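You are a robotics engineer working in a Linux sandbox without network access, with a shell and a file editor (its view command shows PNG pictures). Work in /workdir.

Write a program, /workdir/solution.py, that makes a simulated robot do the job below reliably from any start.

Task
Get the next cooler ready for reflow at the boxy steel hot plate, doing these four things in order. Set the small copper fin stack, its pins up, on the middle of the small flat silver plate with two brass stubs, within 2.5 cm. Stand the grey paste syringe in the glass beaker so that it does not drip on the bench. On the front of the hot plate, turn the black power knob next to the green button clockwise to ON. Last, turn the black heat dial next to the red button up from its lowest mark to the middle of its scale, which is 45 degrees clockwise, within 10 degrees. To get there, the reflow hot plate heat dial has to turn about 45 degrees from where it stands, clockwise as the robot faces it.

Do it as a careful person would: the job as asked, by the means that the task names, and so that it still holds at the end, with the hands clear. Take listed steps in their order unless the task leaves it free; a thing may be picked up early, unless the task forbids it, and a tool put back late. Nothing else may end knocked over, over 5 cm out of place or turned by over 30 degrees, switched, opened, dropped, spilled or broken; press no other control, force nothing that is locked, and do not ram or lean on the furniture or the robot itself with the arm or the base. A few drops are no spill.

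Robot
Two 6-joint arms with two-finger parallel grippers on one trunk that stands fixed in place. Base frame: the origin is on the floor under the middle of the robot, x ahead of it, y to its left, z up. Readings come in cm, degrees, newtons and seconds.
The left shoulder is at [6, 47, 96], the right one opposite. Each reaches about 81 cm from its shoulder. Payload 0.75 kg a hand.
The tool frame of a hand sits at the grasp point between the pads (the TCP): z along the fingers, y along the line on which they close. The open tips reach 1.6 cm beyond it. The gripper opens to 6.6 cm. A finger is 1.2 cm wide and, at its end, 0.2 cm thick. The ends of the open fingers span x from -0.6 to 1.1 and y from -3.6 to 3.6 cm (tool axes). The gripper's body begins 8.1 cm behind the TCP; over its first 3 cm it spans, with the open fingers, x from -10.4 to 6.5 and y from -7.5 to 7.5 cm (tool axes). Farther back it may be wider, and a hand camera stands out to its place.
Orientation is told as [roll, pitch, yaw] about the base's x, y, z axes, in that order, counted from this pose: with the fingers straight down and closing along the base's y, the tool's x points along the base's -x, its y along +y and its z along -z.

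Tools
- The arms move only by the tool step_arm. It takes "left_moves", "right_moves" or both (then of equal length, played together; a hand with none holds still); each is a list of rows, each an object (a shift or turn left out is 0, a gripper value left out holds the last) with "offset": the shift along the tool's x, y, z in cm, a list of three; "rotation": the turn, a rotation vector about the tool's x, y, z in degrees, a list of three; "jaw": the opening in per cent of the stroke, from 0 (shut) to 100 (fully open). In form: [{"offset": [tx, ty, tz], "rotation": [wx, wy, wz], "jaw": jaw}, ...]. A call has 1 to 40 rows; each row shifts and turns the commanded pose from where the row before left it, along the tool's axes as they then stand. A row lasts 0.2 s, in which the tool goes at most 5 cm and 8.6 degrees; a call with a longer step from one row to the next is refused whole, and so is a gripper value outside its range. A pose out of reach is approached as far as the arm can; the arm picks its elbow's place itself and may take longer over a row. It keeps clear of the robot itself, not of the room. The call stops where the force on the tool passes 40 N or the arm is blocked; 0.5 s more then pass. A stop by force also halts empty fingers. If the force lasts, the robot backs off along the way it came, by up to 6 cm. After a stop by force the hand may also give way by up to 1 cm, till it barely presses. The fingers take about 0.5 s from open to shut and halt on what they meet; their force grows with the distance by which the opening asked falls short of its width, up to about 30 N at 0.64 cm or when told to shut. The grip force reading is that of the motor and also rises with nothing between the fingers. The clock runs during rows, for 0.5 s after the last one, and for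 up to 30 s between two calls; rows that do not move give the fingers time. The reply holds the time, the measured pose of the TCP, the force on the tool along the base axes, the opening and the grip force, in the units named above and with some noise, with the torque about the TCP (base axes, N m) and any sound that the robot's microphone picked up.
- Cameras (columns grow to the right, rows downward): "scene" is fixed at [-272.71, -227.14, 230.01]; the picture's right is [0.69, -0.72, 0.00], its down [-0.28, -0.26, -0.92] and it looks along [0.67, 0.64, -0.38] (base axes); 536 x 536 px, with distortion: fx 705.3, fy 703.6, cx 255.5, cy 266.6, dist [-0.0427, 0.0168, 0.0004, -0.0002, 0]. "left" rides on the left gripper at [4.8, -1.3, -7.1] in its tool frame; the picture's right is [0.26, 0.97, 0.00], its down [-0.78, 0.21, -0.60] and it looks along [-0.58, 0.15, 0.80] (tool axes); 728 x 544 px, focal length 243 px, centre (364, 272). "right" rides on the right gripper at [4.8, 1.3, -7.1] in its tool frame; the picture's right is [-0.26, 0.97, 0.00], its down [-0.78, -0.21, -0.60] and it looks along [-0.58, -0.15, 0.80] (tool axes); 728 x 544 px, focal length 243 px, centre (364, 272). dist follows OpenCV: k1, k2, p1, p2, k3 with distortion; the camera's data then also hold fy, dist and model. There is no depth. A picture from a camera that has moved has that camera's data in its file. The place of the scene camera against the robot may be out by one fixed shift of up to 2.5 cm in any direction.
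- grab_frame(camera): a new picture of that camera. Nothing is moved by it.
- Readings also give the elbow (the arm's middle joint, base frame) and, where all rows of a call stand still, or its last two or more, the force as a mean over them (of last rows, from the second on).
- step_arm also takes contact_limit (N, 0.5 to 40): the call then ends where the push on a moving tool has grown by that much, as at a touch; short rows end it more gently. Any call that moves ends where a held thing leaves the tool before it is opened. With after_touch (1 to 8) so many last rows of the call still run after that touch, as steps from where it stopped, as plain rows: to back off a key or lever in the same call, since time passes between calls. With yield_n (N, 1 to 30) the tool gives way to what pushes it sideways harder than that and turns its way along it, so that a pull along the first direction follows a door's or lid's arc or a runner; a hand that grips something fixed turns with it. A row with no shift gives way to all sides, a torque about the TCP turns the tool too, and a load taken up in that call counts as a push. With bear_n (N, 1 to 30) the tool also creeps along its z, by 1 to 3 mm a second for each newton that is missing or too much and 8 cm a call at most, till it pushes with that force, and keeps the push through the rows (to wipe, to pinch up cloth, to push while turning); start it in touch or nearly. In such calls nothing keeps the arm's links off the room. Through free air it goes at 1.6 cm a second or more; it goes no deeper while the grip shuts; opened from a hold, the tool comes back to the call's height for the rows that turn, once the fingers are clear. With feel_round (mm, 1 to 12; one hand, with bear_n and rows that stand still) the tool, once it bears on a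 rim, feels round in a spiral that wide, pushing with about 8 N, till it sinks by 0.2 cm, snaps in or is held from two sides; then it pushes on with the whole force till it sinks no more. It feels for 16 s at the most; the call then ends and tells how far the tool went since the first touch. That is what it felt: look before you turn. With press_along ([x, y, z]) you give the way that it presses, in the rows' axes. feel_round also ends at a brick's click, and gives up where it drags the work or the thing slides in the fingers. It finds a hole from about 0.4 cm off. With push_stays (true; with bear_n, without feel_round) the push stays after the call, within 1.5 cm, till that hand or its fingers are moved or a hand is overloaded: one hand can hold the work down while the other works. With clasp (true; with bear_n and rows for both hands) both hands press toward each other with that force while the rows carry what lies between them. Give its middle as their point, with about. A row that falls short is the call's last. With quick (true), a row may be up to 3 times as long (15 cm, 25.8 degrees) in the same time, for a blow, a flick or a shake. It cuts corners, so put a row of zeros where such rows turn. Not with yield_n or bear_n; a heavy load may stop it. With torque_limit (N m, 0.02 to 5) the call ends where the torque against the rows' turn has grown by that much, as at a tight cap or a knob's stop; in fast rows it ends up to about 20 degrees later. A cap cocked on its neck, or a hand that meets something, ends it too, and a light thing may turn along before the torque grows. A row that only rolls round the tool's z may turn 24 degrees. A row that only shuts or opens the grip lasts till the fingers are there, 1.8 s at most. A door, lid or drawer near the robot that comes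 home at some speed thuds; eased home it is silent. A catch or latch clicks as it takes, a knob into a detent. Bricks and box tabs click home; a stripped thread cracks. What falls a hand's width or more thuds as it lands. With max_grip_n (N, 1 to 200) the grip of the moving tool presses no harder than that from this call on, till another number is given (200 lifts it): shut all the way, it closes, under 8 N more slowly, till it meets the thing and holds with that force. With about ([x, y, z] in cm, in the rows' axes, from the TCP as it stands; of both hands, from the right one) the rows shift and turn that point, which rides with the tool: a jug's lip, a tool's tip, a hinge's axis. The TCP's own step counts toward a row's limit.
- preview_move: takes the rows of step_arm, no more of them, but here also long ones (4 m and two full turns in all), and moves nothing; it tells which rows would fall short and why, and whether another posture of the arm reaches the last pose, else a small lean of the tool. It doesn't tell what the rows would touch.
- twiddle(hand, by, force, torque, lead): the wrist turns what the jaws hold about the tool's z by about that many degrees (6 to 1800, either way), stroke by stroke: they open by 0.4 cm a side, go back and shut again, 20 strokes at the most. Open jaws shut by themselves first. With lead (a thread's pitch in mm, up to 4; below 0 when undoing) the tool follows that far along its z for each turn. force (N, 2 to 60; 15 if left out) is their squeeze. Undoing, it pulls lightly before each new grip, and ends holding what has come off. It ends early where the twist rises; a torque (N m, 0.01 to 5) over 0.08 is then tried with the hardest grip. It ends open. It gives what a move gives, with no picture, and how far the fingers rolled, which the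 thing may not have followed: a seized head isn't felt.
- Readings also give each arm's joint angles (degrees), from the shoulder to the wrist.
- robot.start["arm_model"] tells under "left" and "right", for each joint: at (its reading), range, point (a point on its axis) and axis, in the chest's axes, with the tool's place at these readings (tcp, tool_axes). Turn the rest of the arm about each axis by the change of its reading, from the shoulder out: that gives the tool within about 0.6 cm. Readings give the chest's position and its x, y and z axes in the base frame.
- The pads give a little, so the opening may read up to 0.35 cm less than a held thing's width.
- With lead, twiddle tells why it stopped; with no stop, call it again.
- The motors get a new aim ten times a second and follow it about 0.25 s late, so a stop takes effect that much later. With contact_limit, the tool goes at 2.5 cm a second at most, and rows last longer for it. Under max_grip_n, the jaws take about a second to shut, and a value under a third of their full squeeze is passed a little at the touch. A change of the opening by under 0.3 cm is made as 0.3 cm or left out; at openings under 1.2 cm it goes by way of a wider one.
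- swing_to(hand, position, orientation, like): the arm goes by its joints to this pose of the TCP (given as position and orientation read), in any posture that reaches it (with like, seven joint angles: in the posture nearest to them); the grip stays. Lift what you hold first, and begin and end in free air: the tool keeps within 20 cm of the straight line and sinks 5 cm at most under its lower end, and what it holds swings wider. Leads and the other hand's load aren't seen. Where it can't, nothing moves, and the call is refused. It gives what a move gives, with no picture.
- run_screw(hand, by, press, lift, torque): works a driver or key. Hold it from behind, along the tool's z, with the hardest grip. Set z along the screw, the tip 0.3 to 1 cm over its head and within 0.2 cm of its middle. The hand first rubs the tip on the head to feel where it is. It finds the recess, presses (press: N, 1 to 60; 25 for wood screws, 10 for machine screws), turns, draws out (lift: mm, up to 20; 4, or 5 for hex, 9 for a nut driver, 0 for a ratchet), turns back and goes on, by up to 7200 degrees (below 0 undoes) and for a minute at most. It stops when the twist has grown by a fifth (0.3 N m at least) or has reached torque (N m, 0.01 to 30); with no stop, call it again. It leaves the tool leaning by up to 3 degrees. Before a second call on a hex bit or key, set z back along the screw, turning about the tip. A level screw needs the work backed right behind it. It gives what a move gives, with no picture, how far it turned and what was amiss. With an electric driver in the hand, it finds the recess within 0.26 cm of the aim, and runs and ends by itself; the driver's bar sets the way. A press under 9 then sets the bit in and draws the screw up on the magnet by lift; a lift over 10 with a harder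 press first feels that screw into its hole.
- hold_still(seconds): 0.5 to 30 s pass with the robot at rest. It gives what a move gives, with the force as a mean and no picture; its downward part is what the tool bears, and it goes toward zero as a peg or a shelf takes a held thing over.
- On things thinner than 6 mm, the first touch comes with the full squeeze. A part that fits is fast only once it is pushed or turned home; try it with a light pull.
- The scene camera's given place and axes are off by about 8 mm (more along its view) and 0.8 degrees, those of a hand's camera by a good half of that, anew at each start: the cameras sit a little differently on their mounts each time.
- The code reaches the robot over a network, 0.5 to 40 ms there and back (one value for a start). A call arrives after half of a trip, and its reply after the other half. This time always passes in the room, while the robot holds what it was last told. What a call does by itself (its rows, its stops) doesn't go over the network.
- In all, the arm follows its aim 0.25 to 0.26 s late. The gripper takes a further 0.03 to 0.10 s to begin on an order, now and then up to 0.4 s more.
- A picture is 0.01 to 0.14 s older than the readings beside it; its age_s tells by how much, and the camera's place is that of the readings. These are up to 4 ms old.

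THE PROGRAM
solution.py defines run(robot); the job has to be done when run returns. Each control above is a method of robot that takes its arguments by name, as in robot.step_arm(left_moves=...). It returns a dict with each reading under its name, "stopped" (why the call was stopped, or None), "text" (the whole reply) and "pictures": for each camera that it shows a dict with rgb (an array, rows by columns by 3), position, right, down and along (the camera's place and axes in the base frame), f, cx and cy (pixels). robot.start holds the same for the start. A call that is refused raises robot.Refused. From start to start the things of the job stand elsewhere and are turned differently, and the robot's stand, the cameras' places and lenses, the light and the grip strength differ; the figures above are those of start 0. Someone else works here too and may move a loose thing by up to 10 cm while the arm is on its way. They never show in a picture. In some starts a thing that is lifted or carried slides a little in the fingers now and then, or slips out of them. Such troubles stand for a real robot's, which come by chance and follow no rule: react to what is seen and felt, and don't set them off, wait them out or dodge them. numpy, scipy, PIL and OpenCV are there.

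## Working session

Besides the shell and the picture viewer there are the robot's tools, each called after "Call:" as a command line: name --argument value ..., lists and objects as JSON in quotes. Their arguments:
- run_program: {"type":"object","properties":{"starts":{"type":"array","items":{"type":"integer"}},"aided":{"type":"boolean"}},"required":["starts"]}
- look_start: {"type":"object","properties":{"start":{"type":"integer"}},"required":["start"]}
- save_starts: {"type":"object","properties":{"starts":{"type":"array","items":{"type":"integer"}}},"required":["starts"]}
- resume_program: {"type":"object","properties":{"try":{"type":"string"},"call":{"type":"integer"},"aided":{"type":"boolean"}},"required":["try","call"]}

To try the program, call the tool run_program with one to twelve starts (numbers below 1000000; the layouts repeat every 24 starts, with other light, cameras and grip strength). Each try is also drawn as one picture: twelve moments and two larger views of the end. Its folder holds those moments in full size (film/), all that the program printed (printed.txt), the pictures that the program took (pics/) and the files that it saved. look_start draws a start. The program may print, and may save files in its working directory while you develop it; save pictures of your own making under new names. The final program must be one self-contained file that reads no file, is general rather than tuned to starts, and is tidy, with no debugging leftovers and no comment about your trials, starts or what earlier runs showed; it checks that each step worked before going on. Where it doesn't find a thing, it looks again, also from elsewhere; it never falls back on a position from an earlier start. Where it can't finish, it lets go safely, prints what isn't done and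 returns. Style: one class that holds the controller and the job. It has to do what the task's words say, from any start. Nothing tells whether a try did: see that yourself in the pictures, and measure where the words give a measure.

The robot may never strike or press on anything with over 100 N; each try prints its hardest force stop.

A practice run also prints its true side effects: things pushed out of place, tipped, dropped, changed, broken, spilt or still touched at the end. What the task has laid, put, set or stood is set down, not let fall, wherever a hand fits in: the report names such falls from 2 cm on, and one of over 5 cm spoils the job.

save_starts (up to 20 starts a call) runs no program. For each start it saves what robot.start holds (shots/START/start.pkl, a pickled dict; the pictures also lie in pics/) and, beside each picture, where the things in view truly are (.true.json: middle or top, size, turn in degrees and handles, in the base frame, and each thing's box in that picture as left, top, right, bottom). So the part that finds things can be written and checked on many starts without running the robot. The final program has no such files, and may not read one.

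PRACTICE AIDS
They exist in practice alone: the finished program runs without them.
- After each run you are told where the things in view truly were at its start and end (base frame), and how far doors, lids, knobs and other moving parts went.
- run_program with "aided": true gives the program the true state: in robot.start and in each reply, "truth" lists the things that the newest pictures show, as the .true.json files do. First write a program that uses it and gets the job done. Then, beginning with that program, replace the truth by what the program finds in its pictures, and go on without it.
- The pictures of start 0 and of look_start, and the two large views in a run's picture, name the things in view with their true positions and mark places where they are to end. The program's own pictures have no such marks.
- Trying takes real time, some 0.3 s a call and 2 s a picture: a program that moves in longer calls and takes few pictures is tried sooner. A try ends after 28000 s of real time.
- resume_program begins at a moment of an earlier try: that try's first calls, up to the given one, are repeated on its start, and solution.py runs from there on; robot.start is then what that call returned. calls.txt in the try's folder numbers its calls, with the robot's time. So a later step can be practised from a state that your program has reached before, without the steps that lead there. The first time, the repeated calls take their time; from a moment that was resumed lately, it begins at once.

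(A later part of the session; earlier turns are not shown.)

```bash
cd /workdir && cmp solution.py tmp/final_v5.py && cmp solution.py runs/048_start183/solution.py && echo "final file = tried file"; grep -c slipped runs/04[678]_*/printed.txt | grep -v ":0"; grep -c "was stopped" runs/04[678]_*/printed.txt | grep -v ":0"; grep -l "Not done" runs/04[678]_*/printed.txt
```

```text
final file = tried file
runs/046_start161/printed.txt:1
runs/046_start162/printed.txt:2
runs/046_start166/printed.txt:1
runs/048_start176/printed.txt:1
runs/048_start177/printed.txt:1
runs/048_start180/printed.txt:2
runs/046_start166/printed.txt:1
runs/048_start177/printed.txt:1
```

View /workdir/runs/048_start183/film.png

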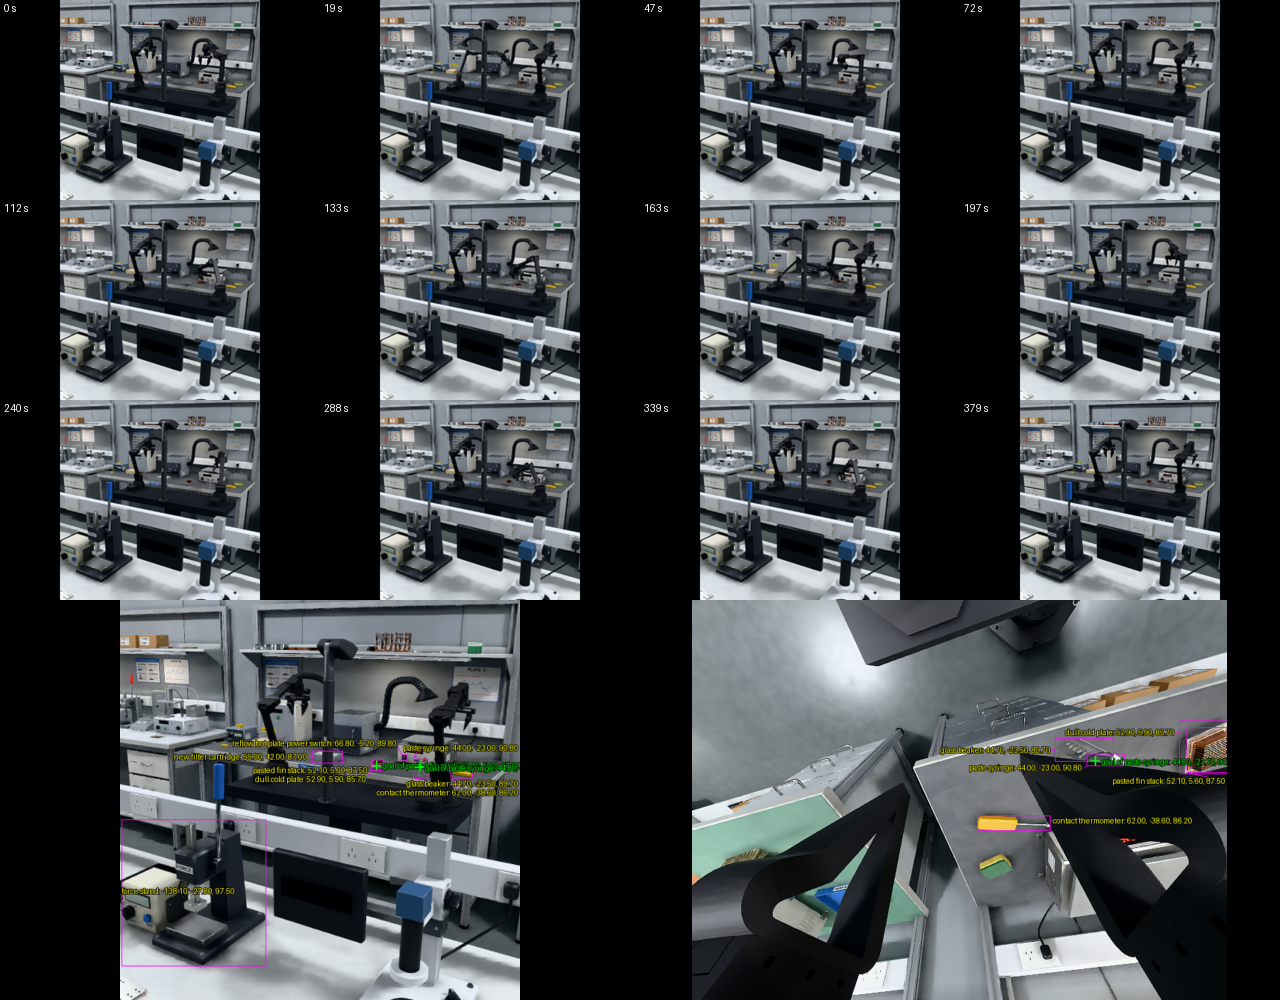

